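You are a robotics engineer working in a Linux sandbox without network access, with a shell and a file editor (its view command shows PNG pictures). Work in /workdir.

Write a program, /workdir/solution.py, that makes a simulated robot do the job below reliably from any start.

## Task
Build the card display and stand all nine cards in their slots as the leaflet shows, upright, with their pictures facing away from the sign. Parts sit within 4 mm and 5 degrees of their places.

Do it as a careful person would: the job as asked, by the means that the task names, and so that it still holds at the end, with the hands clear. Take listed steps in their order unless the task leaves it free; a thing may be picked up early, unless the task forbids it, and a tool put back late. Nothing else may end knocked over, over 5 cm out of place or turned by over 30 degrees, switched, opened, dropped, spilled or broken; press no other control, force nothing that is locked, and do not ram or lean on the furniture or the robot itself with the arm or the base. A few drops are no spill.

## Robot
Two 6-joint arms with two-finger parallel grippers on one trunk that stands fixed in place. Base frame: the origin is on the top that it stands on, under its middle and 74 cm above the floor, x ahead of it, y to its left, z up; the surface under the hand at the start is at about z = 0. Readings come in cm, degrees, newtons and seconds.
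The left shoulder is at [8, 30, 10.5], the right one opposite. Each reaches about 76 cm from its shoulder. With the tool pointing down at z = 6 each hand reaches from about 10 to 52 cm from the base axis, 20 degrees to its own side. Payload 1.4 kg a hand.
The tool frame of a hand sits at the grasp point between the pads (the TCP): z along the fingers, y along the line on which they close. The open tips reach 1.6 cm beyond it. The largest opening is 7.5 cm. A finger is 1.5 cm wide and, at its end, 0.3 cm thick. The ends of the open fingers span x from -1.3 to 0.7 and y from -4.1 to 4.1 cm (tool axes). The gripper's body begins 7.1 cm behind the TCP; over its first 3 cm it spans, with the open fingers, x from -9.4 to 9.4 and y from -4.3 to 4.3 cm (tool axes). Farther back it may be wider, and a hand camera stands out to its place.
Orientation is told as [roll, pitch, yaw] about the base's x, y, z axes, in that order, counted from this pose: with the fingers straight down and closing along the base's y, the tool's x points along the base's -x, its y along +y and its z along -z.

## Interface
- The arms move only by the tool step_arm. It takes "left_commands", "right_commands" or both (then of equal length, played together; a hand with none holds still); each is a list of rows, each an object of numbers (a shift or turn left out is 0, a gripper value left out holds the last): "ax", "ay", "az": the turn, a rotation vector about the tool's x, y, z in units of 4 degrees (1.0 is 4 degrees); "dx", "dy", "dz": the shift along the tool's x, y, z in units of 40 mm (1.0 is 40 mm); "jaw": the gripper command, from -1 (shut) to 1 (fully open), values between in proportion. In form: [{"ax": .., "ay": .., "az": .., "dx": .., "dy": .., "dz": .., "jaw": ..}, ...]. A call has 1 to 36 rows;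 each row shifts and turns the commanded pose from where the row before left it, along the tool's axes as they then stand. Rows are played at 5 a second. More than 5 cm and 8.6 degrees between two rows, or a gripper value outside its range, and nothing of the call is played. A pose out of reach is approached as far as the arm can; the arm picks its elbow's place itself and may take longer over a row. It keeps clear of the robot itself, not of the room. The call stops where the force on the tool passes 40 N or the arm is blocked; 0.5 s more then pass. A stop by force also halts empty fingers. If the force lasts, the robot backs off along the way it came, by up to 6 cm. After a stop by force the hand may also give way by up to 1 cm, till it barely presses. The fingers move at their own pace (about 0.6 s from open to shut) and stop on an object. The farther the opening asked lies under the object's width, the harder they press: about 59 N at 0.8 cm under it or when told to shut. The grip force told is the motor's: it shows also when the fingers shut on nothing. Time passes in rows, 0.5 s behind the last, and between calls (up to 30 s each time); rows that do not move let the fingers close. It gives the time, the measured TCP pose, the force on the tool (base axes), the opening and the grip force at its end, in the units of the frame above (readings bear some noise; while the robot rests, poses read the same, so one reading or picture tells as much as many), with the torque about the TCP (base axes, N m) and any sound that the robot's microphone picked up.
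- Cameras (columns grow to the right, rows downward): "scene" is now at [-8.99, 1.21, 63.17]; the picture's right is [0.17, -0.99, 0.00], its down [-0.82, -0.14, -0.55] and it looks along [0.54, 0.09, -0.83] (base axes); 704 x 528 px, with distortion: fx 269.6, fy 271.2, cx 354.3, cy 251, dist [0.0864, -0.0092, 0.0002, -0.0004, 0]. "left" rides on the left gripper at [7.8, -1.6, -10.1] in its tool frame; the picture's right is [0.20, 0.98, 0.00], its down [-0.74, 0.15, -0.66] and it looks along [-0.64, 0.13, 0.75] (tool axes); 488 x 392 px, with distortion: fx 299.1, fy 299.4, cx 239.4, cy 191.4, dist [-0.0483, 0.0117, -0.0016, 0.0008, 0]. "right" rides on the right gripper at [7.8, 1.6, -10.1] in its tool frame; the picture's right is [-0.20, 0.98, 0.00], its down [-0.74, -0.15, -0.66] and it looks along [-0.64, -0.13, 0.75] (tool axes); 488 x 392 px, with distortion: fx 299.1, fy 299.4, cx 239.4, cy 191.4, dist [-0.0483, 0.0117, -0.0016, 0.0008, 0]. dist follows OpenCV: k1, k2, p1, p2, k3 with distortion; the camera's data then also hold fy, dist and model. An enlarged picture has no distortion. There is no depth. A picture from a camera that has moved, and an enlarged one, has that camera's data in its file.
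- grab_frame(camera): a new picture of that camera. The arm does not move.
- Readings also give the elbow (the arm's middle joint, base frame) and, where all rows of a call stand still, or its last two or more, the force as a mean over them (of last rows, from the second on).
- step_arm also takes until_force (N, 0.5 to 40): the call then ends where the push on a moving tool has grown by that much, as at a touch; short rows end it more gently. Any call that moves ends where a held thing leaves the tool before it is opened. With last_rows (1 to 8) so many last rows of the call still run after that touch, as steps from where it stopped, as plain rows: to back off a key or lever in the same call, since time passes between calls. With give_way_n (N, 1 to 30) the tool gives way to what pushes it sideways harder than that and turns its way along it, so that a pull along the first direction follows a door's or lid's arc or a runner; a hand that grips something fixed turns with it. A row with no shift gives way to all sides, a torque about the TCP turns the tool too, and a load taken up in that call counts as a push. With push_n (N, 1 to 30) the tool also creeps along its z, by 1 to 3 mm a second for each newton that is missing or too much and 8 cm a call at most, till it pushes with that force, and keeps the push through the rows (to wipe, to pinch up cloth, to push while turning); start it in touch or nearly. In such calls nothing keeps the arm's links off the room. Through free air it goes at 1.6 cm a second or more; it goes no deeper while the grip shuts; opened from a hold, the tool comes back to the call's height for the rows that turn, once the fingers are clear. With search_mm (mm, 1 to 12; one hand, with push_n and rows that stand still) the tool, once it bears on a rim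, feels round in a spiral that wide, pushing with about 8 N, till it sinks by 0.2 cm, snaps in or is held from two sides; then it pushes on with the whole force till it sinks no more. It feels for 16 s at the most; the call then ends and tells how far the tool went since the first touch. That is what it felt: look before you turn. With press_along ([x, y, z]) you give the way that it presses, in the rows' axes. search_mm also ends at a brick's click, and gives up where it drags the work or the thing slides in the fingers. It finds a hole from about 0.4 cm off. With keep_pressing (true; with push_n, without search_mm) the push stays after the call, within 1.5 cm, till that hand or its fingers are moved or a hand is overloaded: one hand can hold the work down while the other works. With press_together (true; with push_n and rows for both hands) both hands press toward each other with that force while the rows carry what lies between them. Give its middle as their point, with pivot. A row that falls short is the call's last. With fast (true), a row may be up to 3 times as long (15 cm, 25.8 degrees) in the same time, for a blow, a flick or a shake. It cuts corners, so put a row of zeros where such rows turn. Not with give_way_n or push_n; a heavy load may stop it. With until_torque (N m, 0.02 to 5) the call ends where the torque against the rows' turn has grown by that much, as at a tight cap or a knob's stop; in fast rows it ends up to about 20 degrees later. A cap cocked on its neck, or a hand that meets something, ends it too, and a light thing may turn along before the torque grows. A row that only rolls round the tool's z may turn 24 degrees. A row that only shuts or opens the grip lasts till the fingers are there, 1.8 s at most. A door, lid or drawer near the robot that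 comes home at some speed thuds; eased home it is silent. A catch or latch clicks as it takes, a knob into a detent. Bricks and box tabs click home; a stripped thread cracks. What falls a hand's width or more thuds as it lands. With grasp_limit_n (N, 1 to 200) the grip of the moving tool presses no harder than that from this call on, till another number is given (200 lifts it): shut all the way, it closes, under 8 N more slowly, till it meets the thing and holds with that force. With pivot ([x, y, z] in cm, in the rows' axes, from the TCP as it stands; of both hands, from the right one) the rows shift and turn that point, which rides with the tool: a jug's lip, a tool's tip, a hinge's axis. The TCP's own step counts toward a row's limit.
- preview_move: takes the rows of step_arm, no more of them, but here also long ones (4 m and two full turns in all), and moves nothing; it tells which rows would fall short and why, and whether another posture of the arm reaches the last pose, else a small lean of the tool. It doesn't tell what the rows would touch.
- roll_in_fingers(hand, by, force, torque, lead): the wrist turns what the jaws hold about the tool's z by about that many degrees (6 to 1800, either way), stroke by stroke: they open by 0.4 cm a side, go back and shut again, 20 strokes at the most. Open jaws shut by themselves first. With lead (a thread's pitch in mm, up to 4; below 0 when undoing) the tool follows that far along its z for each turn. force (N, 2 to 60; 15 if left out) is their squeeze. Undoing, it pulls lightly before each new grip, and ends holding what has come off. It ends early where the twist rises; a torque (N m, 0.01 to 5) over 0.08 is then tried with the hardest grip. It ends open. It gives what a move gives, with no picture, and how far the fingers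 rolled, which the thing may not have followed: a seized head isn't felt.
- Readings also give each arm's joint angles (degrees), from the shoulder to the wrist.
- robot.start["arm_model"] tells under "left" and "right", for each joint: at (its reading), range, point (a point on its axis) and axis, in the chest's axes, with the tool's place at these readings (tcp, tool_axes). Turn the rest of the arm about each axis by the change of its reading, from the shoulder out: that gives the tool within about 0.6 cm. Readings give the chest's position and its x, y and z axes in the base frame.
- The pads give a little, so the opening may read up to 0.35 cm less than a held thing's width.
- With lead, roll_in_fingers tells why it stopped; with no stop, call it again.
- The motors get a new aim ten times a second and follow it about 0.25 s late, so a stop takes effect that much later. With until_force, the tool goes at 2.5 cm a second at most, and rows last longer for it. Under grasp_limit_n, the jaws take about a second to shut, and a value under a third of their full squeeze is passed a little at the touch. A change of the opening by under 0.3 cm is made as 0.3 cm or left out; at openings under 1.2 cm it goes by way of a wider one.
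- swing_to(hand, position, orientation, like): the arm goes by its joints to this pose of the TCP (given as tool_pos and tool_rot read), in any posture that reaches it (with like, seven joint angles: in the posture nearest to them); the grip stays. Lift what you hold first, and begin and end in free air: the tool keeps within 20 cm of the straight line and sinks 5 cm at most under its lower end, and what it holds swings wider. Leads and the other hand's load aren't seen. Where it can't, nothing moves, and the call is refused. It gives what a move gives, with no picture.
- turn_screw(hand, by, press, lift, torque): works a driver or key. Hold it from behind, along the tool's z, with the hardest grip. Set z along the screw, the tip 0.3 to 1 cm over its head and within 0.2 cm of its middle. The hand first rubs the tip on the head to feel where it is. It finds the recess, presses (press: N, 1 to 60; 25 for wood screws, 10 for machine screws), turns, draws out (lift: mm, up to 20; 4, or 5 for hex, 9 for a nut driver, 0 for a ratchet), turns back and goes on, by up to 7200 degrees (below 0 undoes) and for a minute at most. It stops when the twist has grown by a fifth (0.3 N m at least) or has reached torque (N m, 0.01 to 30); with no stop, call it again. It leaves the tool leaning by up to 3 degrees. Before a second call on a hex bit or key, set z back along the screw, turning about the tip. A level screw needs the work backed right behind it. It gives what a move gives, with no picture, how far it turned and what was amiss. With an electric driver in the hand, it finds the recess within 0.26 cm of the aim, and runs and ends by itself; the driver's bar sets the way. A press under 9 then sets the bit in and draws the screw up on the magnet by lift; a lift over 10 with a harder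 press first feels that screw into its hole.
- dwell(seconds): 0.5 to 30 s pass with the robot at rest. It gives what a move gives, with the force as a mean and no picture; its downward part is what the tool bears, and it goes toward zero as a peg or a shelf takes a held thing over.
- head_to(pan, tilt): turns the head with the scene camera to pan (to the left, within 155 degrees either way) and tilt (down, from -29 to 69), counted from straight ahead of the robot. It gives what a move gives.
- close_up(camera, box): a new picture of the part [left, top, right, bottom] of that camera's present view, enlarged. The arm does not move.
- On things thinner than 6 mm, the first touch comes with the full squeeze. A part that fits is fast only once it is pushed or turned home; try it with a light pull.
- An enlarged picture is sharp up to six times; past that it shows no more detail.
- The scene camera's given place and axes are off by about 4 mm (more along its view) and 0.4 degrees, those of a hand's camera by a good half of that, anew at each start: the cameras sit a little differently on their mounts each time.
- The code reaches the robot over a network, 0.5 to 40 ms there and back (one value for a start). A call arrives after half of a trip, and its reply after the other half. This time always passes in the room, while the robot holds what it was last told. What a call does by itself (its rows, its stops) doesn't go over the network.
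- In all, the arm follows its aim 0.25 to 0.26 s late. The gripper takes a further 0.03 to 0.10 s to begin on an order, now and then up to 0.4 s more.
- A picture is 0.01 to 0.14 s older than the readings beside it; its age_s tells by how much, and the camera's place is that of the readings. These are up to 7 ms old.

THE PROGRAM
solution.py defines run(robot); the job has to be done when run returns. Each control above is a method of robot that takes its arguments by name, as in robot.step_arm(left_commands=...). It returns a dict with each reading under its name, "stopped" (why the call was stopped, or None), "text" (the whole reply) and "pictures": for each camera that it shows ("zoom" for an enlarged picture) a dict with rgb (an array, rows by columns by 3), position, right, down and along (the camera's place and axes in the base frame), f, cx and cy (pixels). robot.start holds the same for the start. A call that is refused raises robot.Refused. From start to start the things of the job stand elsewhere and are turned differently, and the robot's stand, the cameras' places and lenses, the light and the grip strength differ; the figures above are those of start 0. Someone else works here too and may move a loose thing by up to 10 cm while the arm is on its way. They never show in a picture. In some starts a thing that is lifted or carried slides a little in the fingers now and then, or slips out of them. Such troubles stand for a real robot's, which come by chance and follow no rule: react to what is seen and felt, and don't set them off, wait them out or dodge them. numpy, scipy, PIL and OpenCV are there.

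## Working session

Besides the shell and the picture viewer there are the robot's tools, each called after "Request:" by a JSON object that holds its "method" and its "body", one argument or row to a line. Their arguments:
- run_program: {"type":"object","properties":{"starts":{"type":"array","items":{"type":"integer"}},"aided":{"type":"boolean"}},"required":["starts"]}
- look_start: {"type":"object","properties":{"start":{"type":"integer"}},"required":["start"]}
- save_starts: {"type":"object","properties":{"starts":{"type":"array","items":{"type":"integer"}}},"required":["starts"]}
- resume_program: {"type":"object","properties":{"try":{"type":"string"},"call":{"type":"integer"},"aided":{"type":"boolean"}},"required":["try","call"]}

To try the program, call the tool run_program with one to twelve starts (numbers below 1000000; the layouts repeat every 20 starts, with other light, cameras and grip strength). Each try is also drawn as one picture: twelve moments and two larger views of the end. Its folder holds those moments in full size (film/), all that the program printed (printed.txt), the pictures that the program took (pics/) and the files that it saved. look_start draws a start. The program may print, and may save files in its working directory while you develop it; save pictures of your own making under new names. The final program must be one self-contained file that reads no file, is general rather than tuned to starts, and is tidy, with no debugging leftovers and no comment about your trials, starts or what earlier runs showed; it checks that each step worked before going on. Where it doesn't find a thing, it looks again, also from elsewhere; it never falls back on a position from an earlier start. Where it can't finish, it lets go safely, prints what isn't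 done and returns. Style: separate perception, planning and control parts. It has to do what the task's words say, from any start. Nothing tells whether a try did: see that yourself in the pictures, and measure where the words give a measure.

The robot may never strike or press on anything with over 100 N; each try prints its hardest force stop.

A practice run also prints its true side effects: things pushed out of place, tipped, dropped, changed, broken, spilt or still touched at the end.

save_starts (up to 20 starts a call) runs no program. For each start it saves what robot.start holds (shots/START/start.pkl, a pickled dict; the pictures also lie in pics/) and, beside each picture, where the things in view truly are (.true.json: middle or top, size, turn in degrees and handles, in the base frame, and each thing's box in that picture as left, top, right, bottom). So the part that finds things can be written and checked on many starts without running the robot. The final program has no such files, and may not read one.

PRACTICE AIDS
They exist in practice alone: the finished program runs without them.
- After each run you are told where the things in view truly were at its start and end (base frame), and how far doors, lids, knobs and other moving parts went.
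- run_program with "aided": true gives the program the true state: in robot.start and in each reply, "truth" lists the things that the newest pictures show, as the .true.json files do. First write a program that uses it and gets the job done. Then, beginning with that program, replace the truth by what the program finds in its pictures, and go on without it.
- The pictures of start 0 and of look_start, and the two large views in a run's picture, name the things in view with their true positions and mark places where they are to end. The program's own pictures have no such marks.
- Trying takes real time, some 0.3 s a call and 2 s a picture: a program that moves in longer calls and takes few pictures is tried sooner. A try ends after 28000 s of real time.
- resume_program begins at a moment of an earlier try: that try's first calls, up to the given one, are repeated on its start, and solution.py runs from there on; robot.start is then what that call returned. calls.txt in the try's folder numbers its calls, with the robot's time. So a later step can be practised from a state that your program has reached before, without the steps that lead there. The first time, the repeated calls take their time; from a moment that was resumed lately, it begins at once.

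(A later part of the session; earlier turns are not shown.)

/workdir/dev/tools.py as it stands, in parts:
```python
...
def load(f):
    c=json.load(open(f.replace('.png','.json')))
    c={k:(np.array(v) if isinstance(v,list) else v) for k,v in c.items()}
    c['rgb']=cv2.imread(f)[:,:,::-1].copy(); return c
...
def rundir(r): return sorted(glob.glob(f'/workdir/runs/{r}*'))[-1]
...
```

```bash
cd /workdir/dev; cat x_common.py tools.py show.py lay.py t3.py x_survey.py x_servo3.py build.py sheet.py; ls ../runs
```

```text
import pickle, time, os, sys
np.set_printoptions(precision=2, suppress=True, linewidth=220)
_log=open('log.txt','w',buffering=1) if os.path.basename(os.path.dirname(os.getcwd()))=='runs' else sys.stdout
def say(*a): print(*a,file=_log)
def overlay(world,view,things=None,s=1.5):
    im=cv2.resize(np.clip(view.rgb[:,:,::-1],0,255).astype(np.uint8),None,fx=s,fy=s,interpolation=cv2.INTER_CUBIC)
    things=things or world.things()
    if not things: return im
    sm=Samples(world,view,things,4.0)
    if len(sm.rows)==0: return im
    off,st=sm.candidates(2.0);f=(st*(np.abs(off)<1)).max(1)
    for p,k,w in zip(sm.pixels,f,sm.weight):
        cv2.circle(im,tuple(np.rint(((p+.5)*s-.5)*8).astype(int)),6,(0,255,0) if k>.4 else (0,255,255) if k>.2 else (255,0,255) if w>.4 else (255,160,0),-1,cv2.LINE_AA,3)
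    return im
def state_of(b):
    w=b.world
    return dict(frames=[(f.name,w.frames.index(f.parent) if f.parent else None,f.local.copy(),f.known) for f in w.frames],cov=w.covariance.copy(),
                arms={h:(a.joints.copy(),a.opening,a.balance.copy(),b.driver.commands[a].copy(),a.given_camera) for h,a in w.arms.items()})
def set_state(b,s):
    w=b.world
    for f,(n,p,l,k) in zip(w.frames,s['frames']): f.name,f.parent,f.local,f.known=n,(None if p is None else w.frames[p]),l,k
    w.covariance=s['cov'].copy()
    for h,a in w.arms.items(): a.joints,a.opening,a.balance,b.driver.commands[a],a.given_camera=s['arms'][h]
class Counted:
    def __init__(s,robot): s._r,s.n,s.start,s.Refused=robot,0,robot.start,robot.Refused
    def __getattr__(s,name):
        def call(**k):
            r=getattr(s._r,name)(**k); s.n+=1; return r
        return call
_look=Bench.look
def look(self,arm,*a,**k):
    os.makedirs('looks',exist_ok=True)
    pic=self.driver.picture; keep={}
    def picture(*a,**k):
        p=pic(*a,**k); keep['p']=p; keep['s']=state_of(self); return p
    self.driver.picture=picture
    r=_look(self,arm,*a,**k); self.driver.picture=pic
    n=self.driver.robot.n
    p=dict(keep['p']); p['rgb']=cv2.imencode('.png',p['rgb'])[1]
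    s1=state_of(self); s1['cov']=None; keep['s']['cov']=keep['s']['cov'].astype(np.float32)
    pickle.dump((arm.hand,keep['s'],s1,p),open('looks/%03d.pkl'%n,'wb'))
    say('  [%d] look'%n,arm.hand,' '.join('%s %d/%.2f%s'%(g.name,f.total,f.overall,'' if f.good else 'X') for g,f in r[1].items() if f.total>5))
    return r
Bench.look=look
def checkpoint(b,name):
    pickle.dump((b.driver.robot.n,state_of(b)),open('cp_%s.pkl'%name,'wb')); say('checkpoint',name,b.driver.robot.n)
def begin(robot,resume=None):
    robot=Counted(robot)
    if resume:
        run,name=resume
        robot.start=pickle.load(open(f'/workdir/runs/{run}/start.pkl','rb'))
    pickle.dump(robot.start,open('start.pkl','wb'))
    b=Bench(robot)
    if resume:
        robot.n,s=pickle.load(open(f'/workdir/runs/{run}/cp_{name}.pkl','rb')); set_state(b,s)
    return b
def report(b):
    say([(g.name,g.local[:2,3],round(yaw_of(g.local)/DEG,1)) for g in b.roots])
    for a in b.world.arms.values(): say(a.hand,a.zeros.local,a.mount.local[:3,3],turn_of(a.mount.local)/DEG,(inverse(a.given_camera)@a.camera.local)[:3,3],np.sqrt(np.diag(b.world.covariance))[a.camera.unknowns][3:])
import sys,json,glob,pickle,os,time
_src=''.join(open(f).read() for f in sorted(glob.glob('/workdir/src/[0-9]*.py'))+['/workdir/dev/x_common.py'])
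open('/tmp/sol_dev.py','w').write(_src); sys.path.insert(0,'/tmp')
from sol_dev import *
import sol_dev
def load(f):
    c=json.load(open(f.replace('.png','.json')))
    c={k:(np.array(v) if isinstance(v,list) else v) for k,v in c.items()}
    c['rgb']=cv2.imread(f)[:,:,::-1].copy(); return c
def grid(ims,out='/workdir/view/a.png',cols=2):
    h=max(i.shape[0] for i in ims);w=max(i.shape[1] for i in ims);cols=min(cols,len(ims));rows=(len(ims)+cols-1)//cols
    S=np.zeros((rows*h,cols*w,3),np.uint8)
    for k,i in enumerate(ims):
        r,c=divmod(k,cols);S[r*h:r*h+i.shape[0],c*w:c*w+i.shape[1]]=i
    cv2.imwrite(out,S)
def rundir(r): return sorted(glob.glob(f'/workdir/runs/{r}*'))[-1]
class Dummy:
    Refused=Exception
    def __init__(s,start): s.start=start
def bench_of(run): return Bench(Dummy(pickle.load(open(rundir(run)+'/start.pkl','rb'))))
def load_look(run,n,after=True,b=None):
    b=b or bench_of(run)
    hand,s0,s1,p=pickle.load(open(rundir(run)+'/looks/%03d.pkl'%n,'rb'))
    s0['cov']=s0['cov'].astype(float); s1['cov']=s0['cov']; set_state(b,s1 if after else s0)
    p['rgb']=cv2.imdecode(p['rgb'],1); a=b.world.arms[hand]
    return b,a,View(b.world,a,p)
def looks_of(run): return sorted(int(os.path.basename(f)[:-4]) for f in glob.glob(rundir(run)+'/looks/*.pkl'))
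def raw(v,s=1): return cv2.resize(np.clip(v.rgb[:,:,::-1],0,255).astype(np.uint8),None,fx=s,fy=s,interpolation=cv2.INTER_CUBIC)
def rectify(v,frame,xr,yr,s=30,step=1):
    xs=np.arange(xr[0]*s,xr[1]*s)/s;ys=np.arange(yr[1]*s,yr[0]*s,-1)/s
    P=np.stack(np.broadcast_arrays(xs[None],ys[:,None],0),-1).reshape(-1,3)
    px=v.project(transform(inverse(v.camera.pose())@frame,P)).reshape(len(ys),len(xs),2)
    im=np.clip(v.colours(px)[:,:,::-1],0,255).astype(np.uint8).copy();im[~v.inside(px,0)]=0
    for x in np.arange(np.ceil(xr[0]/step)*step,xr[1],step):
        u=int(round((x-xr[0])*s));cv2.putText(im,'%g'%x,(u-5,10),0,.33,(255,255,0),1)
        for y in np.arange(np.ceil(yr[0]/step)*step,yr[1],step):
            w=int(round((yr[1]-y)*s));cv2.circle(im,(u,w),1,(255,0,0),-1);cv2.putText(im,'%g'%y,(0,w+4),0,.33,(255,255,0),1)
    return im
from tools import *
run,cols,s=sys.argv[1],int(sys.argv[2]),float(sys.argv[3]);ims=[];b=bench_of(run)
for n in sys.argv[4:]:
    _,a,v=load_look(run,int(n.rstrip('rb')),not n.endswith('b'),b)
    im=raw(v,s) if n.endswith('r') else overlay(b.world,v,s=s);cv2.putText(im,n+a.hand[0],(4,16),0,.55,(0,255,255),2);ims.append(im)
grid(ims,cols=cols)
from tools import *
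def truth(s):
    T={}
    for c in('scene','left','right'):
        for t in json.load(open(f'/workdir/shots/{s}/pics/000_{c}.true.json'))['things']:
            T[(t['name'],tuple(t['centre']))]=t
    return lambda n:[pose([*t['centre'][:2],0],[0,0,t['yaw']*DEG]) for k,t in sorted(T.items()) if k[0]==n]
def layout(s,leaf=(50,-47,143)):
    d=pickle.load(open(f'/workdir/shots/{s}/start.pkl','rb'));g=truth(s)
    w=World(d);sp=spread(.05,.5,.1,.02)
    base=w.add('base',None,g('display base')[0],sp,base_shape())
    tray=w.add('tray',None,g('red tree card')[0],sp,white_tray_shape())
    P={}
    for (x,y),c in zip(CARD_HOLDERS,PACKED_CARDS): P[c]=w.add(c,tray,pose([x,y,.7]),sp,card_shape(c))
    for k,(x,y) in enumerate(SIDE_HOLDERS): P['side%d'%k]=w.add('side',tray,pose([x,y,.5]),sp,side_shape())
    for k,(x,y) in enumerate(POST_HOLDERS): P['post%d'%k]=w.add('post',tray,pose([x,y,.5]),sp,post_shape())
    mat=w.add('mat',None,g('card shelf')[1],sp,green_tray_shape())
    for k,y in enumerate(SHELF_PLACES): P['shelf%d'%k]=w.add('shelf',mat,pose([0,y,.5]),sp,shelf_shape())
    P['sign']=w.add('sign',mat,pose([0,SIGN_PLACE,.5]),sp,sign_shape())
    for n,f in P.items(): f.depth=1.25 if n[:4]=='side' else 2.95 if n[:4]=='post' else 0 if n[:4] in('shel','sign') else 1.05
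    w.add('leaflet',None,pose([*leaf[:2],0],[0,0,leaf[2]*DEG]),sp,leaflet_shape())
    return w,base,tray,mat,P
def steps():
    S=[('side0',pose([-12,SLOT_Y,.5]),2,2.5),('side1',pose([12,SLOT_Y,.5]),2,2.5)]
    S+=[('shelf%d'%k,pose([0,SLOT_Y+(k-1)*4.5,.5+STEP_TOPS[k]]),1.5,3) for k in range(3)]
    S+=[('post%d'%k,pose([(2*k-1)*8.5,7.6,2]),3.6,3.6) for k in range(2)]
    S+=[('sign',pose([0,7.6,19.5]),1.5,3)]
    for r in (2,1,0):
        for c in range(3): S.append((LEAFLET[r][c],pose([(c-1)*7.3,SLOT_Y+(r-1)*4.5,.5+STEP_TOPS[r]+.4]),1.8,1.8))
    return S
from lay import *
def lean(g): return np.degrees(np.arctan2(g[0,2]+g[1,2],-g[2,2]))
def whole(s,basepose=None,verbose=True,only=None,leaf=(50,-47,143)):
    w,base,tray,mat,P=layout(s,leaf)
    if basepose is not None: base.local=pose([*basepose[:2],0],basepose[2]*DEG*Z)
    if verbose: print('layout',s,np.round(yaw_of(base.local)/DEG),base.local[:2,3])
    tp=TransferPlanner(w,np.random.default_rng(0)); free=list(P.values()); out=[]
    for n,f in P.items():
        if n in PACKED_CARDS: f.name=n+' card'
    for group in leaflet_steps():
        group=sorted(group,key=lambda p:-np.linalg.norm((base.pose()@p.local)[:2,3]-(8,-30)))
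        for pl in group:
            t=time.time(); c=[f for f in free if f.name==pl.kind]
            if pl.kind=='shelf': c=c[:1]
            if only and pl.kind not in only and pl.name not in only: part=c[0]
            else:
                res=[tp.plan(f,aim_for(pl,base),pl.depth) for f in c]; k=int(np.argmax([r[0] for r in res])); part=c[k]; m,legs=res[k]; out.append((m,len(legs or [])))
                if verbose: print('%-13s %5.2f'%(pl.name,m),' > '.join('%s %s %.0f'%(l.arm.hand[0],l.grip[:3,3].round(1).tolist(),lean(l.grip)) for l in legs or []),'%.1fs'%(time.time()-t))
            free.remove(part); part.parent,part.local=base,pl.local; pl.part=part
    return out
if __name__=='__main__':
    a=list(map(float,sys.argv[1:])); whole(int(a[0]),a[1:] or None)


import pickle, time
np.set_printoptions(precision=2, suppress=True, linewidth=200)
def overlay(world,view,things=None,s=1.5):
    im=cv2.resize(np.clip(view.rgb[:,:,::-1],0,255).astype(np.uint8),None,fx=s,fy=s,interpolation=cv2.INTER_CUBIC)
    things=things or world.things()
    if not things: return im
    sm=Samples(world,view,things,4.0)
    if len(sm.rows)==0: return im
    off,st=sm.candidates(2.0);f=(st*(np.abs(off)<1)).max(1)
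    for p,k,w in zip(sm.pixels,f,sm.weight):
        cv2.circle(im,tuple(np.rint(((p+.5)*s-.5)*8).astype(int)),6,(0,255,0) if k>.4 else (0,255,255) if k>.2 else (255,0,255) if w>.4 else (255,160,0),-1,cv2.LINE_AA,3)
    return im

def run(robot):
    import os
    print(os.getcwd(), os.path.exists('/workdir/NOTES.md'), os.cpu_count())
    w=World(robot.start); d=Driver(robot,w); rnd=np.random.default_rng(0)
    for a in w.arms.values():
        d.follow(a,[np.array([a.joints[0],5,75,60,90,0.]),np.array([a.joints[0],-15,80,40,90,0.])]); d.anchor(a)
    log=[]
    for hand,targets in (('right',[(45,-10),(45,-10),(65,-30),(45,-45),(25,10),(45,-10),(45,-45)]),('left',[(45,-10),(25,10),(25,10),(45,-10),(45,-45)])):
        a=w.arms[hand]
        for t in targets:
            room=Room(w,a)
            c=viewpoints(room,np.r_[t,2.],(32,55),rnd,40,27)
            if not len(c): print('none',t); continue
            down=(a.true_tool(c)@a.camera.local)[:,:3,3]-np.r_[t,2.]
            k=np.argmax(unit(down)[:,2]-0.002*np.linalg.norm((c-a.joints)*LEVERS,axis=1)+rnd.uniform(0,.15,len(c)))
            print(hand,t,len(c),c[k],down[k],d.follow(a,[c[k]]),a.joints-c[k])
            p=d.picture(a); log.append((hand,{h:(b.joints,b.opening) for h,b in w.arms.items()},p))
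        d.follow(a,[np.array([0,-15,80,40,90,0.])])
    pickle.dump((robot.start,log),open('log.pkl','wb'))

def run(robot):
    b=begin(robot,('014_start1','cal'))
    R,L,d=b.right,b.left,b.driver
    b.go(L,RAISED)
    LOG=[]
    def tool_at(p,yaw,lean=0): return pose(p,yaw*DEG*Z)@pose(turn=-lean*DEG*Y)@from_axes(-X,Y,-Z,(0,0,0))
    rnd=np.random.default_rng(1)
    d.set_fingers(R,0.)
    FS=np.array([.3,.7,.45,.5,.45,.42])
    t0=time.time()
    for p,yaw,lean in (((44,-24,16),10,30),((32,-14,11),100,5)):
        q=R.solve(tool_at(p,yaw,lean)); b.go(R,q)
        def play(tag,rows,t):
            q0=R.joints.copy(); d.play(R,rows); LOG.append((tag,lean,t,q0,np.array(rows),R.joints.copy()))
        errs=[]
        for k in range(3):
            play('bias',[q+s*FS for s in np.repeat([1.5,-1.3,1.1,-.9,.7,-.5,0],2)],q); errs.append(q-R.joints)
        bias=np.mean(errs,0); say(bias,time.time()-t0)
        for k in range(14):
            t=q+rnd.normal(0,.5,6); play('fast',[t+bias+s*FS for s in np.linspace(1.8,0,24)*(-1)**np.arange(24)],t)
            t=q+rnd.normal(0,.5,6); play('slow',[t+bias+s*FS for s in np.repeat(np.linspace(1.5,0,12)*(-1)**np.arange(12),2)],t)
            t=q+rnd.normal(0,.5,6); play('lag',[t+bias+.55*FS*np.sign(t-R.joints)]*2,t)
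            t=R.joints+rnd.normal(0,.25,6); play('kick',[t+bias+1.3*FS*np.sign(t-R.joints),t+bias,t+bias],t)
            t=R.joints+rnd.normal(0,.25,6); play('kick2',[t+bias+1.*FS*np.sign(t-R.joints)]*2+[t+bias,t+bias],t)
            # descents
            T=R.tool.pose(); qs=R.solve(shifted(T,np.outer(np.linspace(0,-1,7)[1:],Z))); s=np.clip((qs-R.joints)/.1,-1,1)
            play('down',list(qs+bias+.55*FS*s),qs[-1])
        say(time.time()-t0)
    pickle.dump(LOG,open('servo.pkl','wb'))
import glob,sys
files=sorted(glob.glob('/workdir/src/[0-9]*.py'))
extra=sys.argv[1:]
s=''.join(open(f).read() for f in files+extra).rstrip()+'\n'
open('/workdir/solution.py','w').write(s)
import sys,cv2,numpy as np
def sheet(files,out,cols=3,scale=1.0):
    ims=[cv2.imread(f) for f in files]
    ims=[cv2.resize(i,None,fx=scale,fy=scale,interpolation=cv2.INTER_AREA if scale<1 else cv2.INTER_CUBIC) for i in ims]
    h=max(i.shape[0] for i in ims);w=max(i.shape[1] for i in ims)
    rows=(len(ims)+cols-1)//cols
    S=np.zeros((rows*h,cols*w,3),np.uint8)
    for k,(i,f) in enumerate(zip(ims,files)):
        r,c=divmod(k,cols);S[r*h:r*h+i.shape[0],c*w:c*w+i.shape[1]]=i
        cv2.putText(S,f[-30:],(c*w+3,r*h+14),0,0.45,(0,255,255),1)
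    cv2.imwrite(out,S)
if __name__=='__main__':
    sheet(sys.argv[4:],sys.argv[1],int(sys.argv[2]),float(sys.argv[3]))
002_start1
003_start2
004_start16
005_start16
006_start10
006_start9
007_start9
008_start6
009_start9
010_start23
011_start2
012_start0
012_start13
012_start2
012_start27
013_start1
014_start1
015_start1
016_start1
017_start1
018_start1
019_start1
020_start1
```

Request:
{"method": "look_start", "body": {
  "start": 1
}}

```text
clock: 0.0
left_tool_pos: [39.62, 29.57, 11.5]
left_tool_rot: [-0.4, 1.0, -0.1]
left_contact_force: [0.2, -0.5, -0.4]
left_torque: [-0.01, 0.0, 0.02]
left_width: 7.49
left_grasp_force: 0.1
left_joint angles: [0.5, 25.2, 0.0, 76.2, 79.6, 89.6, 0.4]
left_elbow: [19.22, 29.92, 34.4]
right_tool_pos: [39.84, -29.63, 12.04]
right_tool_rot: [0.3, 1.4, -0.1]
right_contact_force: [-0.5, 0.7, -0.9]
right_torque: [-0.02, 0.01, 0.02]
right_width: 7.49
right_grasp_force: 0.1
right_joint angles: [0.4, 26.2, 0.0, 73.5, 81.7, 89.7, 0.5]
right_elbow: [19.72, -29.92, 34.18]
chest position: [-0.0, 0.01, 10.49]
chest axes: [[1.0, 0.0, 0.0], [0.0, 1.0, 0.0], [0.0, 0.0, 1.0]]
pictures: runs/021_start1/pics/000_scene.png, runs/021_start1/pics/000_right.png, runs/021_start1/pics/000_left.png
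```

```bash
cd /workdir; python3 dev/sheet.py view/a.png 2 1 runs/021_start1/pics/000_scene.png runs/021_start1/pics/000_right.png runs/021_start1/pics/000_left.png; cat shots/1/pics/000_scene.true.json | head -c 3500; ls runs/014_start1 runs/014_start1/looks; cat runs/014_start1/log.txt
```

```text
{"time_s": 0.0, "things": [{"name": "display base", "centre": [43.4, -8.4, 2.5], "size": [28.0, 20.0, 5.0], "yaw": 133.0, "tilt": 0, "foot_top_z": [0.0, 5.0], "box": [284, 272, 384, 332]}, {"name": "stepped side", "centre": [22.6, 22.3, 6.2], "size": [0.9, 13.5, 11.4], "yaw": 135.0, "tilt": 0, "foot_top_z": [0.5, 11.9], "box": [450, 295, 486, 361]}, {"name": "sign post", "centre": [10.3, 9.4, 10.5], "size": [1.2, 1.2, 20.0], "yaw": 135.0, "tilt": 0, "foot_top_z": [0.5, 20.5], "box": [501, 247, 509, 315]}, {"name": "stepped side", "centre": [19.7, 25.1, 6.2], "size": [0.9, 13.5, 11.4], "yaw": 135.0, "tilt": 0, "foot_top_z": [0.5, 11.9], "box": [467, 299, 503, 367]}, {"name": "sign post", "centre": [10.5, 15.6, 10.5], "size": [1.2, 1.2, 20.0], "yaw": 135.0, "tilt": 0, "foot_top_z": [0.5, 20.5], "box": [507, 266, 517, 325]}, {"name": "display sign", "centre": [61.3, -20.8, 2.8], "size": [21.0, 2.2, 4.5], "yaw": -138.0, "tilt": 0, "foot_top_z": [0.5, 5.0], "box": [246, 264, 308, 302]}, {"name": "card shelf", "centre": [74.3, -35.0, 1.3], "size": [27.0, 3.6, 1.6], "yaw": -138.0, "tilt": 0, "foot_top_z": [0.5, 2.1], "box": [187, 258, 269, 290]}, {"name": "red tree card", "centre": [24.7, 15.1, 5.0], "size": [6.4, 0.2, 8.5], "yaw": 135.0, "tilt": 0, "foot_top_z": [0.7, 9.2], "box": [437, 298, 463, 335]}, {"name": "blue star card", "centre": [29.1, 7.0, 5.0], "size": [6.4, 0.2, 8.5], "yaw": 135.0, "tilt": 0, "foot_top_z": [0.7, 9.2], "box": [410, 287, 434, 321]}, {"name": "yellow bauble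 card", "centre": [17.1, 7.5, 5.0], "size": [6.4, 0.2, 8.5], "yaw": 135.0, "tilt": 0, "foot_top_z": [0.7, 9.2], "box": [460, 285, 486, 305]}, {"name": "card shelf", "centre": [69.8, -30.1, 1.3], "size": [27.0, 3.6, 1.6], "yaw": -138.0, "tilt": 0, "foot_top_z": [0.5, 2.1], "box": [203, 262, 285, 295]}, {"name": "green heart card", "centre": [36.7, 14.6, 5.0], "size": [6.4, 0.2, 8.5], "yaw": 135.0, "tilt": 0, "foot_top_z": [0.7, 9.2], "box": [384, 306, 409, 338]}, {"name": "pink snowman card", "centre": [28.6, 18.9, 5.0], "size": [6.4, 0.2, 8.5], "yaw": 135.0, "tilt": 0, "foot_top_z": [0.7, 9.2], "box": [424, 306, 451, 344]}, {"name": "purple wreath card", "centre": [32.9, 10.8, 5.0], "size": [6.4, 0.2, 8.5], "yaw": 135.0, "tilt": 0, "foot_top_z": [0.7, 9.2], "box": [408, 295, 422, 330]}, {"name": "card shelf", "centre": [65.4, -25.2, 1.3], "size": [27.0, 3.6, 1.6], "yaw": -138.0, "tilt": 0, "foot_top_z": [0.5, 2.1], "box": [220, 267, 293, 301]}, {"name": "orange gift card", "centre": [25.2, 3.2, 5.0], "size": [6.4, 0.2, 8.5], "yaw": 135.0, "tilt": 0, "foot_top_z": [0.7, 9.2], "box": [422, 281, 446, 308]}]}runs/014_start1:
calls.txt
cp_cal.pkl
cp_end.pkl
film
film.png
log.txt
looks
pics
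printed.txt
solution.py
start.pkl

runs/014_start1/looks:
006.pkl
008.pkl
010.pkl
012.pkl
014.pkl
016.pkl
018.pkl
021.pkl
023.pkl
025.pkl
027.pkl
029.pkl
031.pkl
033.pkl
035.pkl
039.pkl
041.pkl
044.pkl
046.pkl
048.pkl
050.pkl
052.pkl
055.pkl
056.pkl
058.pkl
059.pkl
061.pkl
062.pkl
064.pkl
065.pkl
067.pkl
068.pkl
072.pkl
073.pkl
076.pkl
077.pkl
  [6] look right 
  [8] look right base 126/0.98 green tray 445/0.93
  [10] look right 
  [12] look right base 121/0.82 green tray 6/1.00X
  [14] look right base 28/1.00 green tray 292/0.95
  [16] look right base 68/1.00
  [18] look right base 96/0.88
[('base', array([44.56, -7.97]), np.float64(133.2)), ('white tray', array([25.79, 15.5 ]), np.float64(134.8)), ('green tray', array([ 70.91, -29.68]), np.float64(-137.7)), ('leaflet', array([ 55.93, -46.91]), np.float64(128.3))]
left [-0. -0.  0.  0. -0. -0.] [-0. -0. -0.] [-0.  0. -0.] [-0. -0.  0.] [0.15 0.15 0.25]
right [0.28 0.64 0.88 2.76 1.85 0.75] [ 2.62  0.93 -0.22] [ 0.55 -0.83 -0.  ] [-0.06  0.15 -0.03] [0.11 0.09 0.12]
  [21] look right base 121/0.90 white tray 266/0.75
  [23] look right base 18/0.63 green tray 467/0.64X
  [25] look right base 180/0.88 white tray 184/0.78 green tray 62/0.98
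  [27] look right base 99/0.83 white tray 396/0.71
  [29] look right base 135/0.85 green tray 242/0.65
  [31] look right base 98/0.87 green tray 564/0.98
  [33] look right base 231/0.89 green tray 165/0.65
  [35] look right base 204/0.86 white tray 45/0.76
  [39] look left base 209/0.85 white tray 240/0.49X green tray 408/0.91
  [41] look left base 189/0.90 white tray 285/0.83 green tray 287/0.71
  [44] look left white tray 542/0.65
  [46] look left base 176/0.90 white tray 317/0.75 green tray 276/0.74
  [48] look left base 72/0.70 white tray 619/0.49X green tray 102/0.38X
  [50] look left base 184/0.86 white tray 210/0.68 green tray 142/0.85
  [52] look left base 139/0.86 green tray 83/0.80
[('base', array([45.  , -7.65]), np.float64(132.9)), ('white tray', array([26.43, 15.93]), np.float64(134.6)), ('green tray', array([ 71.29, -29.49]), np.float64(-137.9)), ('leaflet', array([ 56.17, -46.78]), np.float64(127.9))]
left [0.15 0.57 0.01 0.66 0.15 2.48] [ 2.11  1.1  -0.45] [ 0.27 -0.78  0.  ] [ 0.11 -0.07 -0.24] [0.05 0.04 0.06]
right [-0.34  0.6   0.05  3.46  1.43  0.8 ] [ 2.81  1.19 -0.44] [ 0.23 -0.62 -0.  ] [ 0.17 -0.07  0.05] [0.04 0.02 0.03]
checkpoint cal 53
no view [ 76.71 -24.58   2.01]
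no view [ 78.72 -22.77   2.01]
  [55] look right base 137/0.92 green tray 55/0.96
closeup [ 45.21 -19.05   5.12]
  [56] look right base 97/0.46X
  [58] look right base 139/0.83 green tray 620/0.92
closeup [ 69.25 -27.3   -0.09]
  [59] look right base 127/0.89 green tray 726/0.93
  [61] look right base 91/0.92 white tray 517/0.63
closeup [24.03 13.84 -0.07]
  [62] look right base 95/0.90 white tray 608/0.69
  [64] look right base 78/0.86 white tray 122/0.74
closeup [22.75  0.34  1.43]
  [65] look right white tray 140/0.92
  [67] look right white tray 324/0.66
closeup [12.01 13.33  1.94]
  [68] look right white tray 124/0.76X
  [72] look left white tray 453/0.72
closeup [22.99 25.    1.94]
  [73] look left white tray 517/0.73
  [76] look left base 81/0.86 green tray 110/0.89
closeup [ 50.59 -50.94  13.08]
  [77] look left base 75/0.87 green tray 151/0.91
checkpoint end 78
```

View /workdir/view/a.png

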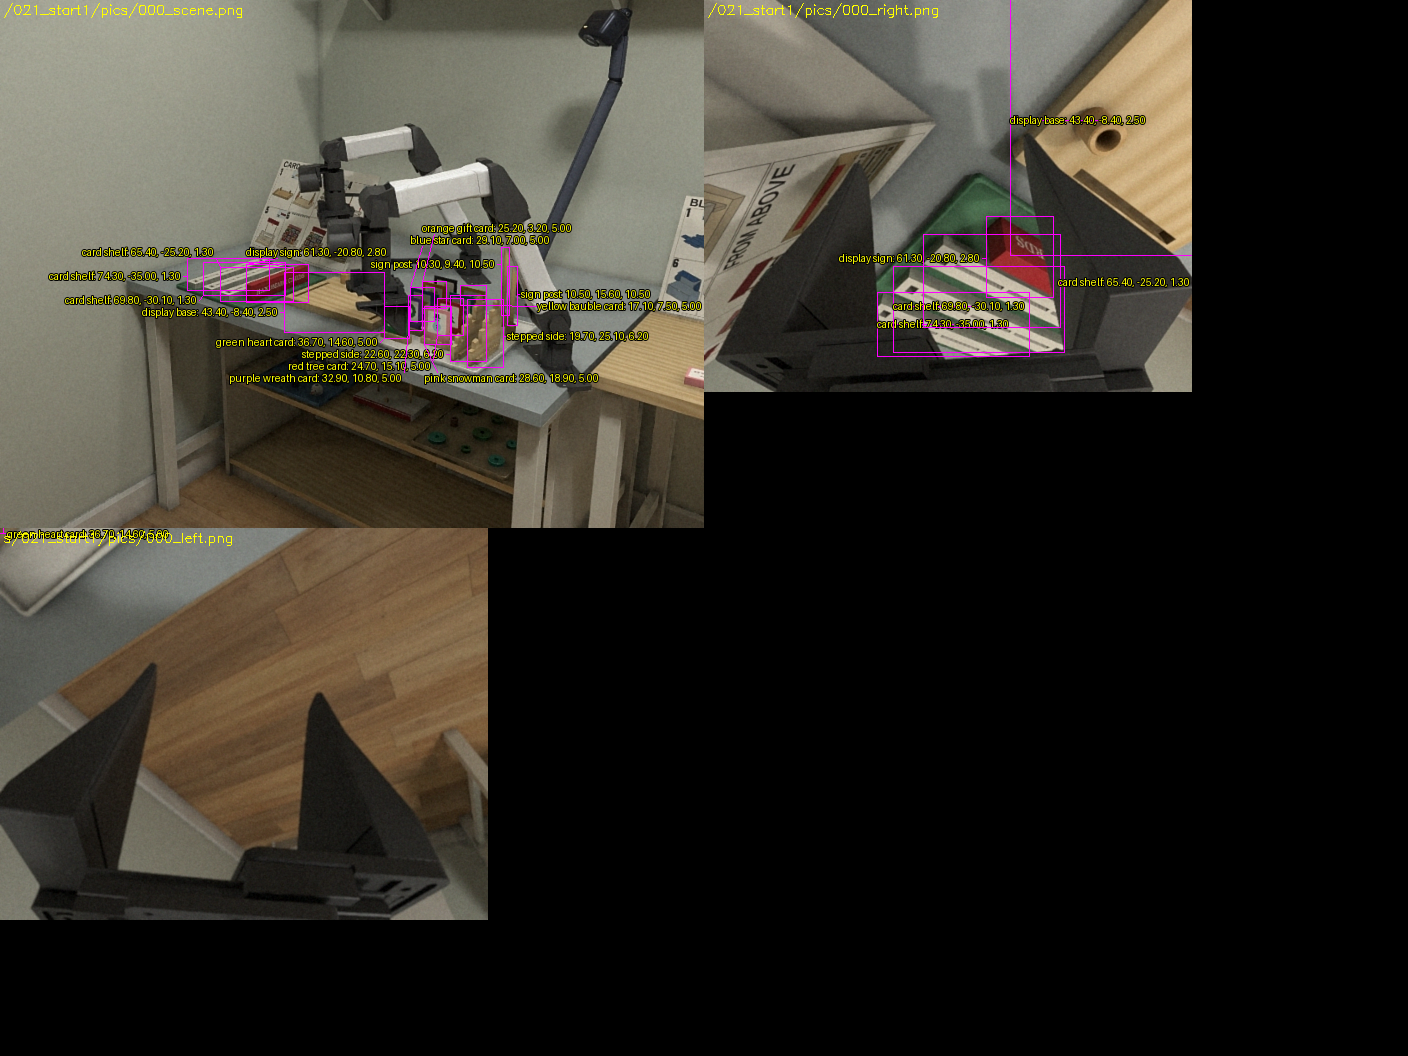

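```bash
cd /workdir/dev; cat x_meas.py x_meas2.py; cat ../runs/014_start1/calls.txt | sed -n '1,6p;54,60p' | cut -c1-260; python3 - <<'E'
from tools import *
import pickle
for n in (55,56,58,59,65):
    hand,s0,s1,p=pickle.load(open(rundir('014')+'/looks/%03d.pkl'%n,'rb'))
    print(n,{k:(np.round(v,2) if k!='rgb' else cv2.imdecode(v,1).shape) for k,v in p.items() if k not in('model',)})
E
python3 show.py 014 2 1.0 76r 77r
```

```text
def closeup(b,arm,point,dist,zoom,prefer):
    o=viewpoints(Room(b.world,arm),point,dist,b.random,200)
    if not len(o): say('no view',point); return
    back=unit((arm.true_tool(o)@arm.camera.local)[:,:3,3]-point)
    b.go(arm,o[np.argmax(back@unit(np.array(prefer,float)))]); b.look(arm)
    u,v=arm.lens.project(transform(inverse(arm.camera.pose()),point[None]))[0]
    w,h=244/zoom,196/zoom; u=np.clip(u,w,488-w); v=np.clip(v,h,392-h)
    say('closeup',point); b.look(arm,[int(u-w),int(v-h),int(u+w),int(v+h)])
def run(robot):
    b=begin(robot); b.survey(); report(b)
    at=lambda f,*p:transform(f.pose(),np.array([p or (0,0,0)],float))[0]
    way=lambda f,*p:f.pose()[:3,:3]@np.array(p,float)
    b.calibrate(b.right,[at(f) for f in (b.base,b.green_tray,b.base,b.white_tray,b.base,b.green_tray,b.base,b.base)]); b.go(b.right,RAISED)
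    b.calibrate(b.left,[at(f) for f in (b.base,b.base,b.white_tray,b.base,b.green_tray,b.white_tray,b.base,b.base)]); b.go(b.left,RAISED)
    report(b); checkpoint(b,'cal')
    R,L=b.right,b.left
    closeup(b,R,at(b.shelves[1],-7.3,0,1.6),(14,22),3,(0,0,1))
    closeup(b,R,at(b.shelves[1],-10,0,1.6),(14,22),4,way(b.shelves[1],0,-.6,1))
    closeup(b,R,at(b.base,-8.5,7.6,5),(14,22),4,(0,0,1))
    closeup(b,R,at(b.green_tray,0,-3,0),(35,45),1.3,(0,0,1))
    closeup(b,R,at(b.white_tray,0,3,0),(35,50),1.2,(0,0,1))
    closeup(b,R,at(b.white_tray,-8.8,13.5,1.5),(14,25),2.5,way(b.white_tray,-.5,.5,1))
    closeup(b,R,at(b.white_tray,8,12,2),(18,30),2.5,way(b.white_tray,-.5,.5,1))
    b.go(R,RAISED)
    closeup(b,L,at(b.white_tray,8.6,-4,2),(18,30),2,way(b.white_tray,0,-1,1))
    closeup(b,L,at(b.leaflet,0,7,13),(40,70),1.5,way(b.leaflet,0,-1,.5))
    b.go(L,RAISED); checkpoint(b,'end')

def closeup(b,arm,point,dist,zoom,prefer):
    o=viewpoints(Room(b.world,arm),point,dist,b.random,200)
    if not len(o): say('no view',point); return
    back=unit((arm.true_tool(o)@arm.camera.local)[:,:3,3]-point)
    b.go(arm,o[np.argmax(back@unit(np.array(prefer,float)))]); b.look(arm)
    u,v=arm.lens.project(transform(inverse(arm.camera.pose()),point[None]))[0]
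    w,h=244/zoom,196/zoom; u=np.clip(u,w,488-w); v=np.clip(v,h,392-h)
    say('closeup',point,back[np.argmax(back@unit(np.array(prefer,float)))]); b.look(arm,[int(u-w),int(v-h),int(u+w),int(v+h)])
def run(robot):
    b=begin(robot,('014_start1','cal'))
    at=lambda f,*p:transform(f.pose(),np.array([p or (0,0,0)],float))[0]
    way=lambda f,*p:f.pose()[:3,:3]@np.array(p,float)
    R,L=b.right,b.left
    closeup(b,R,at(b.shelves[0],10,0,1.6),(14,25),5,(0,0,1))
    closeup(b,R,at(b.shelves[0],10,0,1.6),(14,25),5,way(b.shelves[1],1,0,1))
    closeup(b,R,at(b.shelves[0],10,0,1.6),(14,25),5,way(b.shelves[1],0,-.5,1))
    closeup(b,R,at(b.base,-12,4,2),(14,22),4,way(b.base,0,1,1))
    b.go(R,RAISED)
    for q,op,view in (([-35,20,100,45,90,0],7.5,(0,1,0)),([-35,20,100,45,90,0],2.2,(0,1,0)),([-35,20,100,10,90,90],2.2,None),([-35,20,100,10,90,-90],2.2,None),([-35,20,100,10,90,-90],7.5,None)):
        b.go(L,np.array(q,float)); b.driver.set_fingers(L,op)
        p=at(L.tool,-2,0,-9)
        side=np.cross(Z,unit((p-L.chain.foot)*(1,1,0)))*-1
        closeup(b,R,p,(30,50),1.3,side)
    b.go(R,RAISED);b.go(L,RAISED)
1 4.0 s step_arm
2 4.7 s swing_to
3 8.7 s step_arm
4 9.4 s swing_to
5 14.0 s step_arm
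6 14.0 s grab_frame
54 150.7 s step_arm
55 150.7 s grab_frame
56 150.9 s close_up
57 154.4 s step_arm
58 154.4 s grab_frame
59 154.6 s close_up
60 160.2 s step_arm
55 {'position': array([ 41.81, -19.71,  21.62]), 'right': array([0.89, 0.41, 0.21]), 'down': array([ 0.32, -0.88,  0.35]), 'along': array([ 0.32, -0.25, -0.91]), 'f': np.float64(299.1), 'cx': np.float64(239.4), 'cy': np.float64(191.4), 'fy': np.float64(299.4), 'dist': array([-0.05,  0.01, -0.  ,  0.  ,  0.  ]), 'age_s': np.float64(0.05), 'rgb': (392, 488, 3)}
56 {'position': array([ 41.81, -19.71,  21.62]), 'right': array([0.89, 0.41, 0.21]), 'down': array([ 0.32, -0.88,  0.35]), 'along': array([ 0.32, -0.25, -0.91]), 'f': np.float64(1174.3), 'cx': np.float64(373.4), 'cy': np.float64(573.8), 'age_s': np.float64(0.05), 'rgb': (392, 488, 3)}
58 {'position': array([ 52.96, -30.84,  42.25]), 'right': array([ 0.77, -0.57,  0.28]), 'down': array([-0.59, -0.81, -0.03]), 'along': array([ 0.24, -0.14, -0.96]), 'f': np.float64(299.1), 'cx': np.float64(239.4), 'cy': np.float64(191.4), 'fy': np.float64(299.4), 'dist': array([-0.05,  0.01, -0.  ,  0.  ,  0.  ]), 'age_s': np.float64(0.02), 'rgb': (392, 488, 3)}
59 {'position': array([ 52.96, -30.84,  42.24]), 'right': array([ 0.77, -0.57,  0.28]), 'down': array([-0.59, -0.81, -0.03]), 'along': array([ 0.24, -0.14, -0.96]), 'f': np.float64(377.3), 'cx': np.float64(245.7), 'cy': np.float64(249.0), 'age_s': np.float64(0.05), 'rgb': (392, 488, 3)}
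65 {'position': array([ 19.2 , -11.53,  20.01]), 'right': array([0.99, 0.08, 0.12]), 'down': array([ 0.1 , -0.97, -0.22]), 'along': array([ 0.1 ,  0.23, -0.97]), 'f': np.float64(730.6), 'cx': np.float64(229.1), 'cy': np.float64(463.3), 'age_s': np.float64(0.04), 'rgb': (392, 488, 3)}
```

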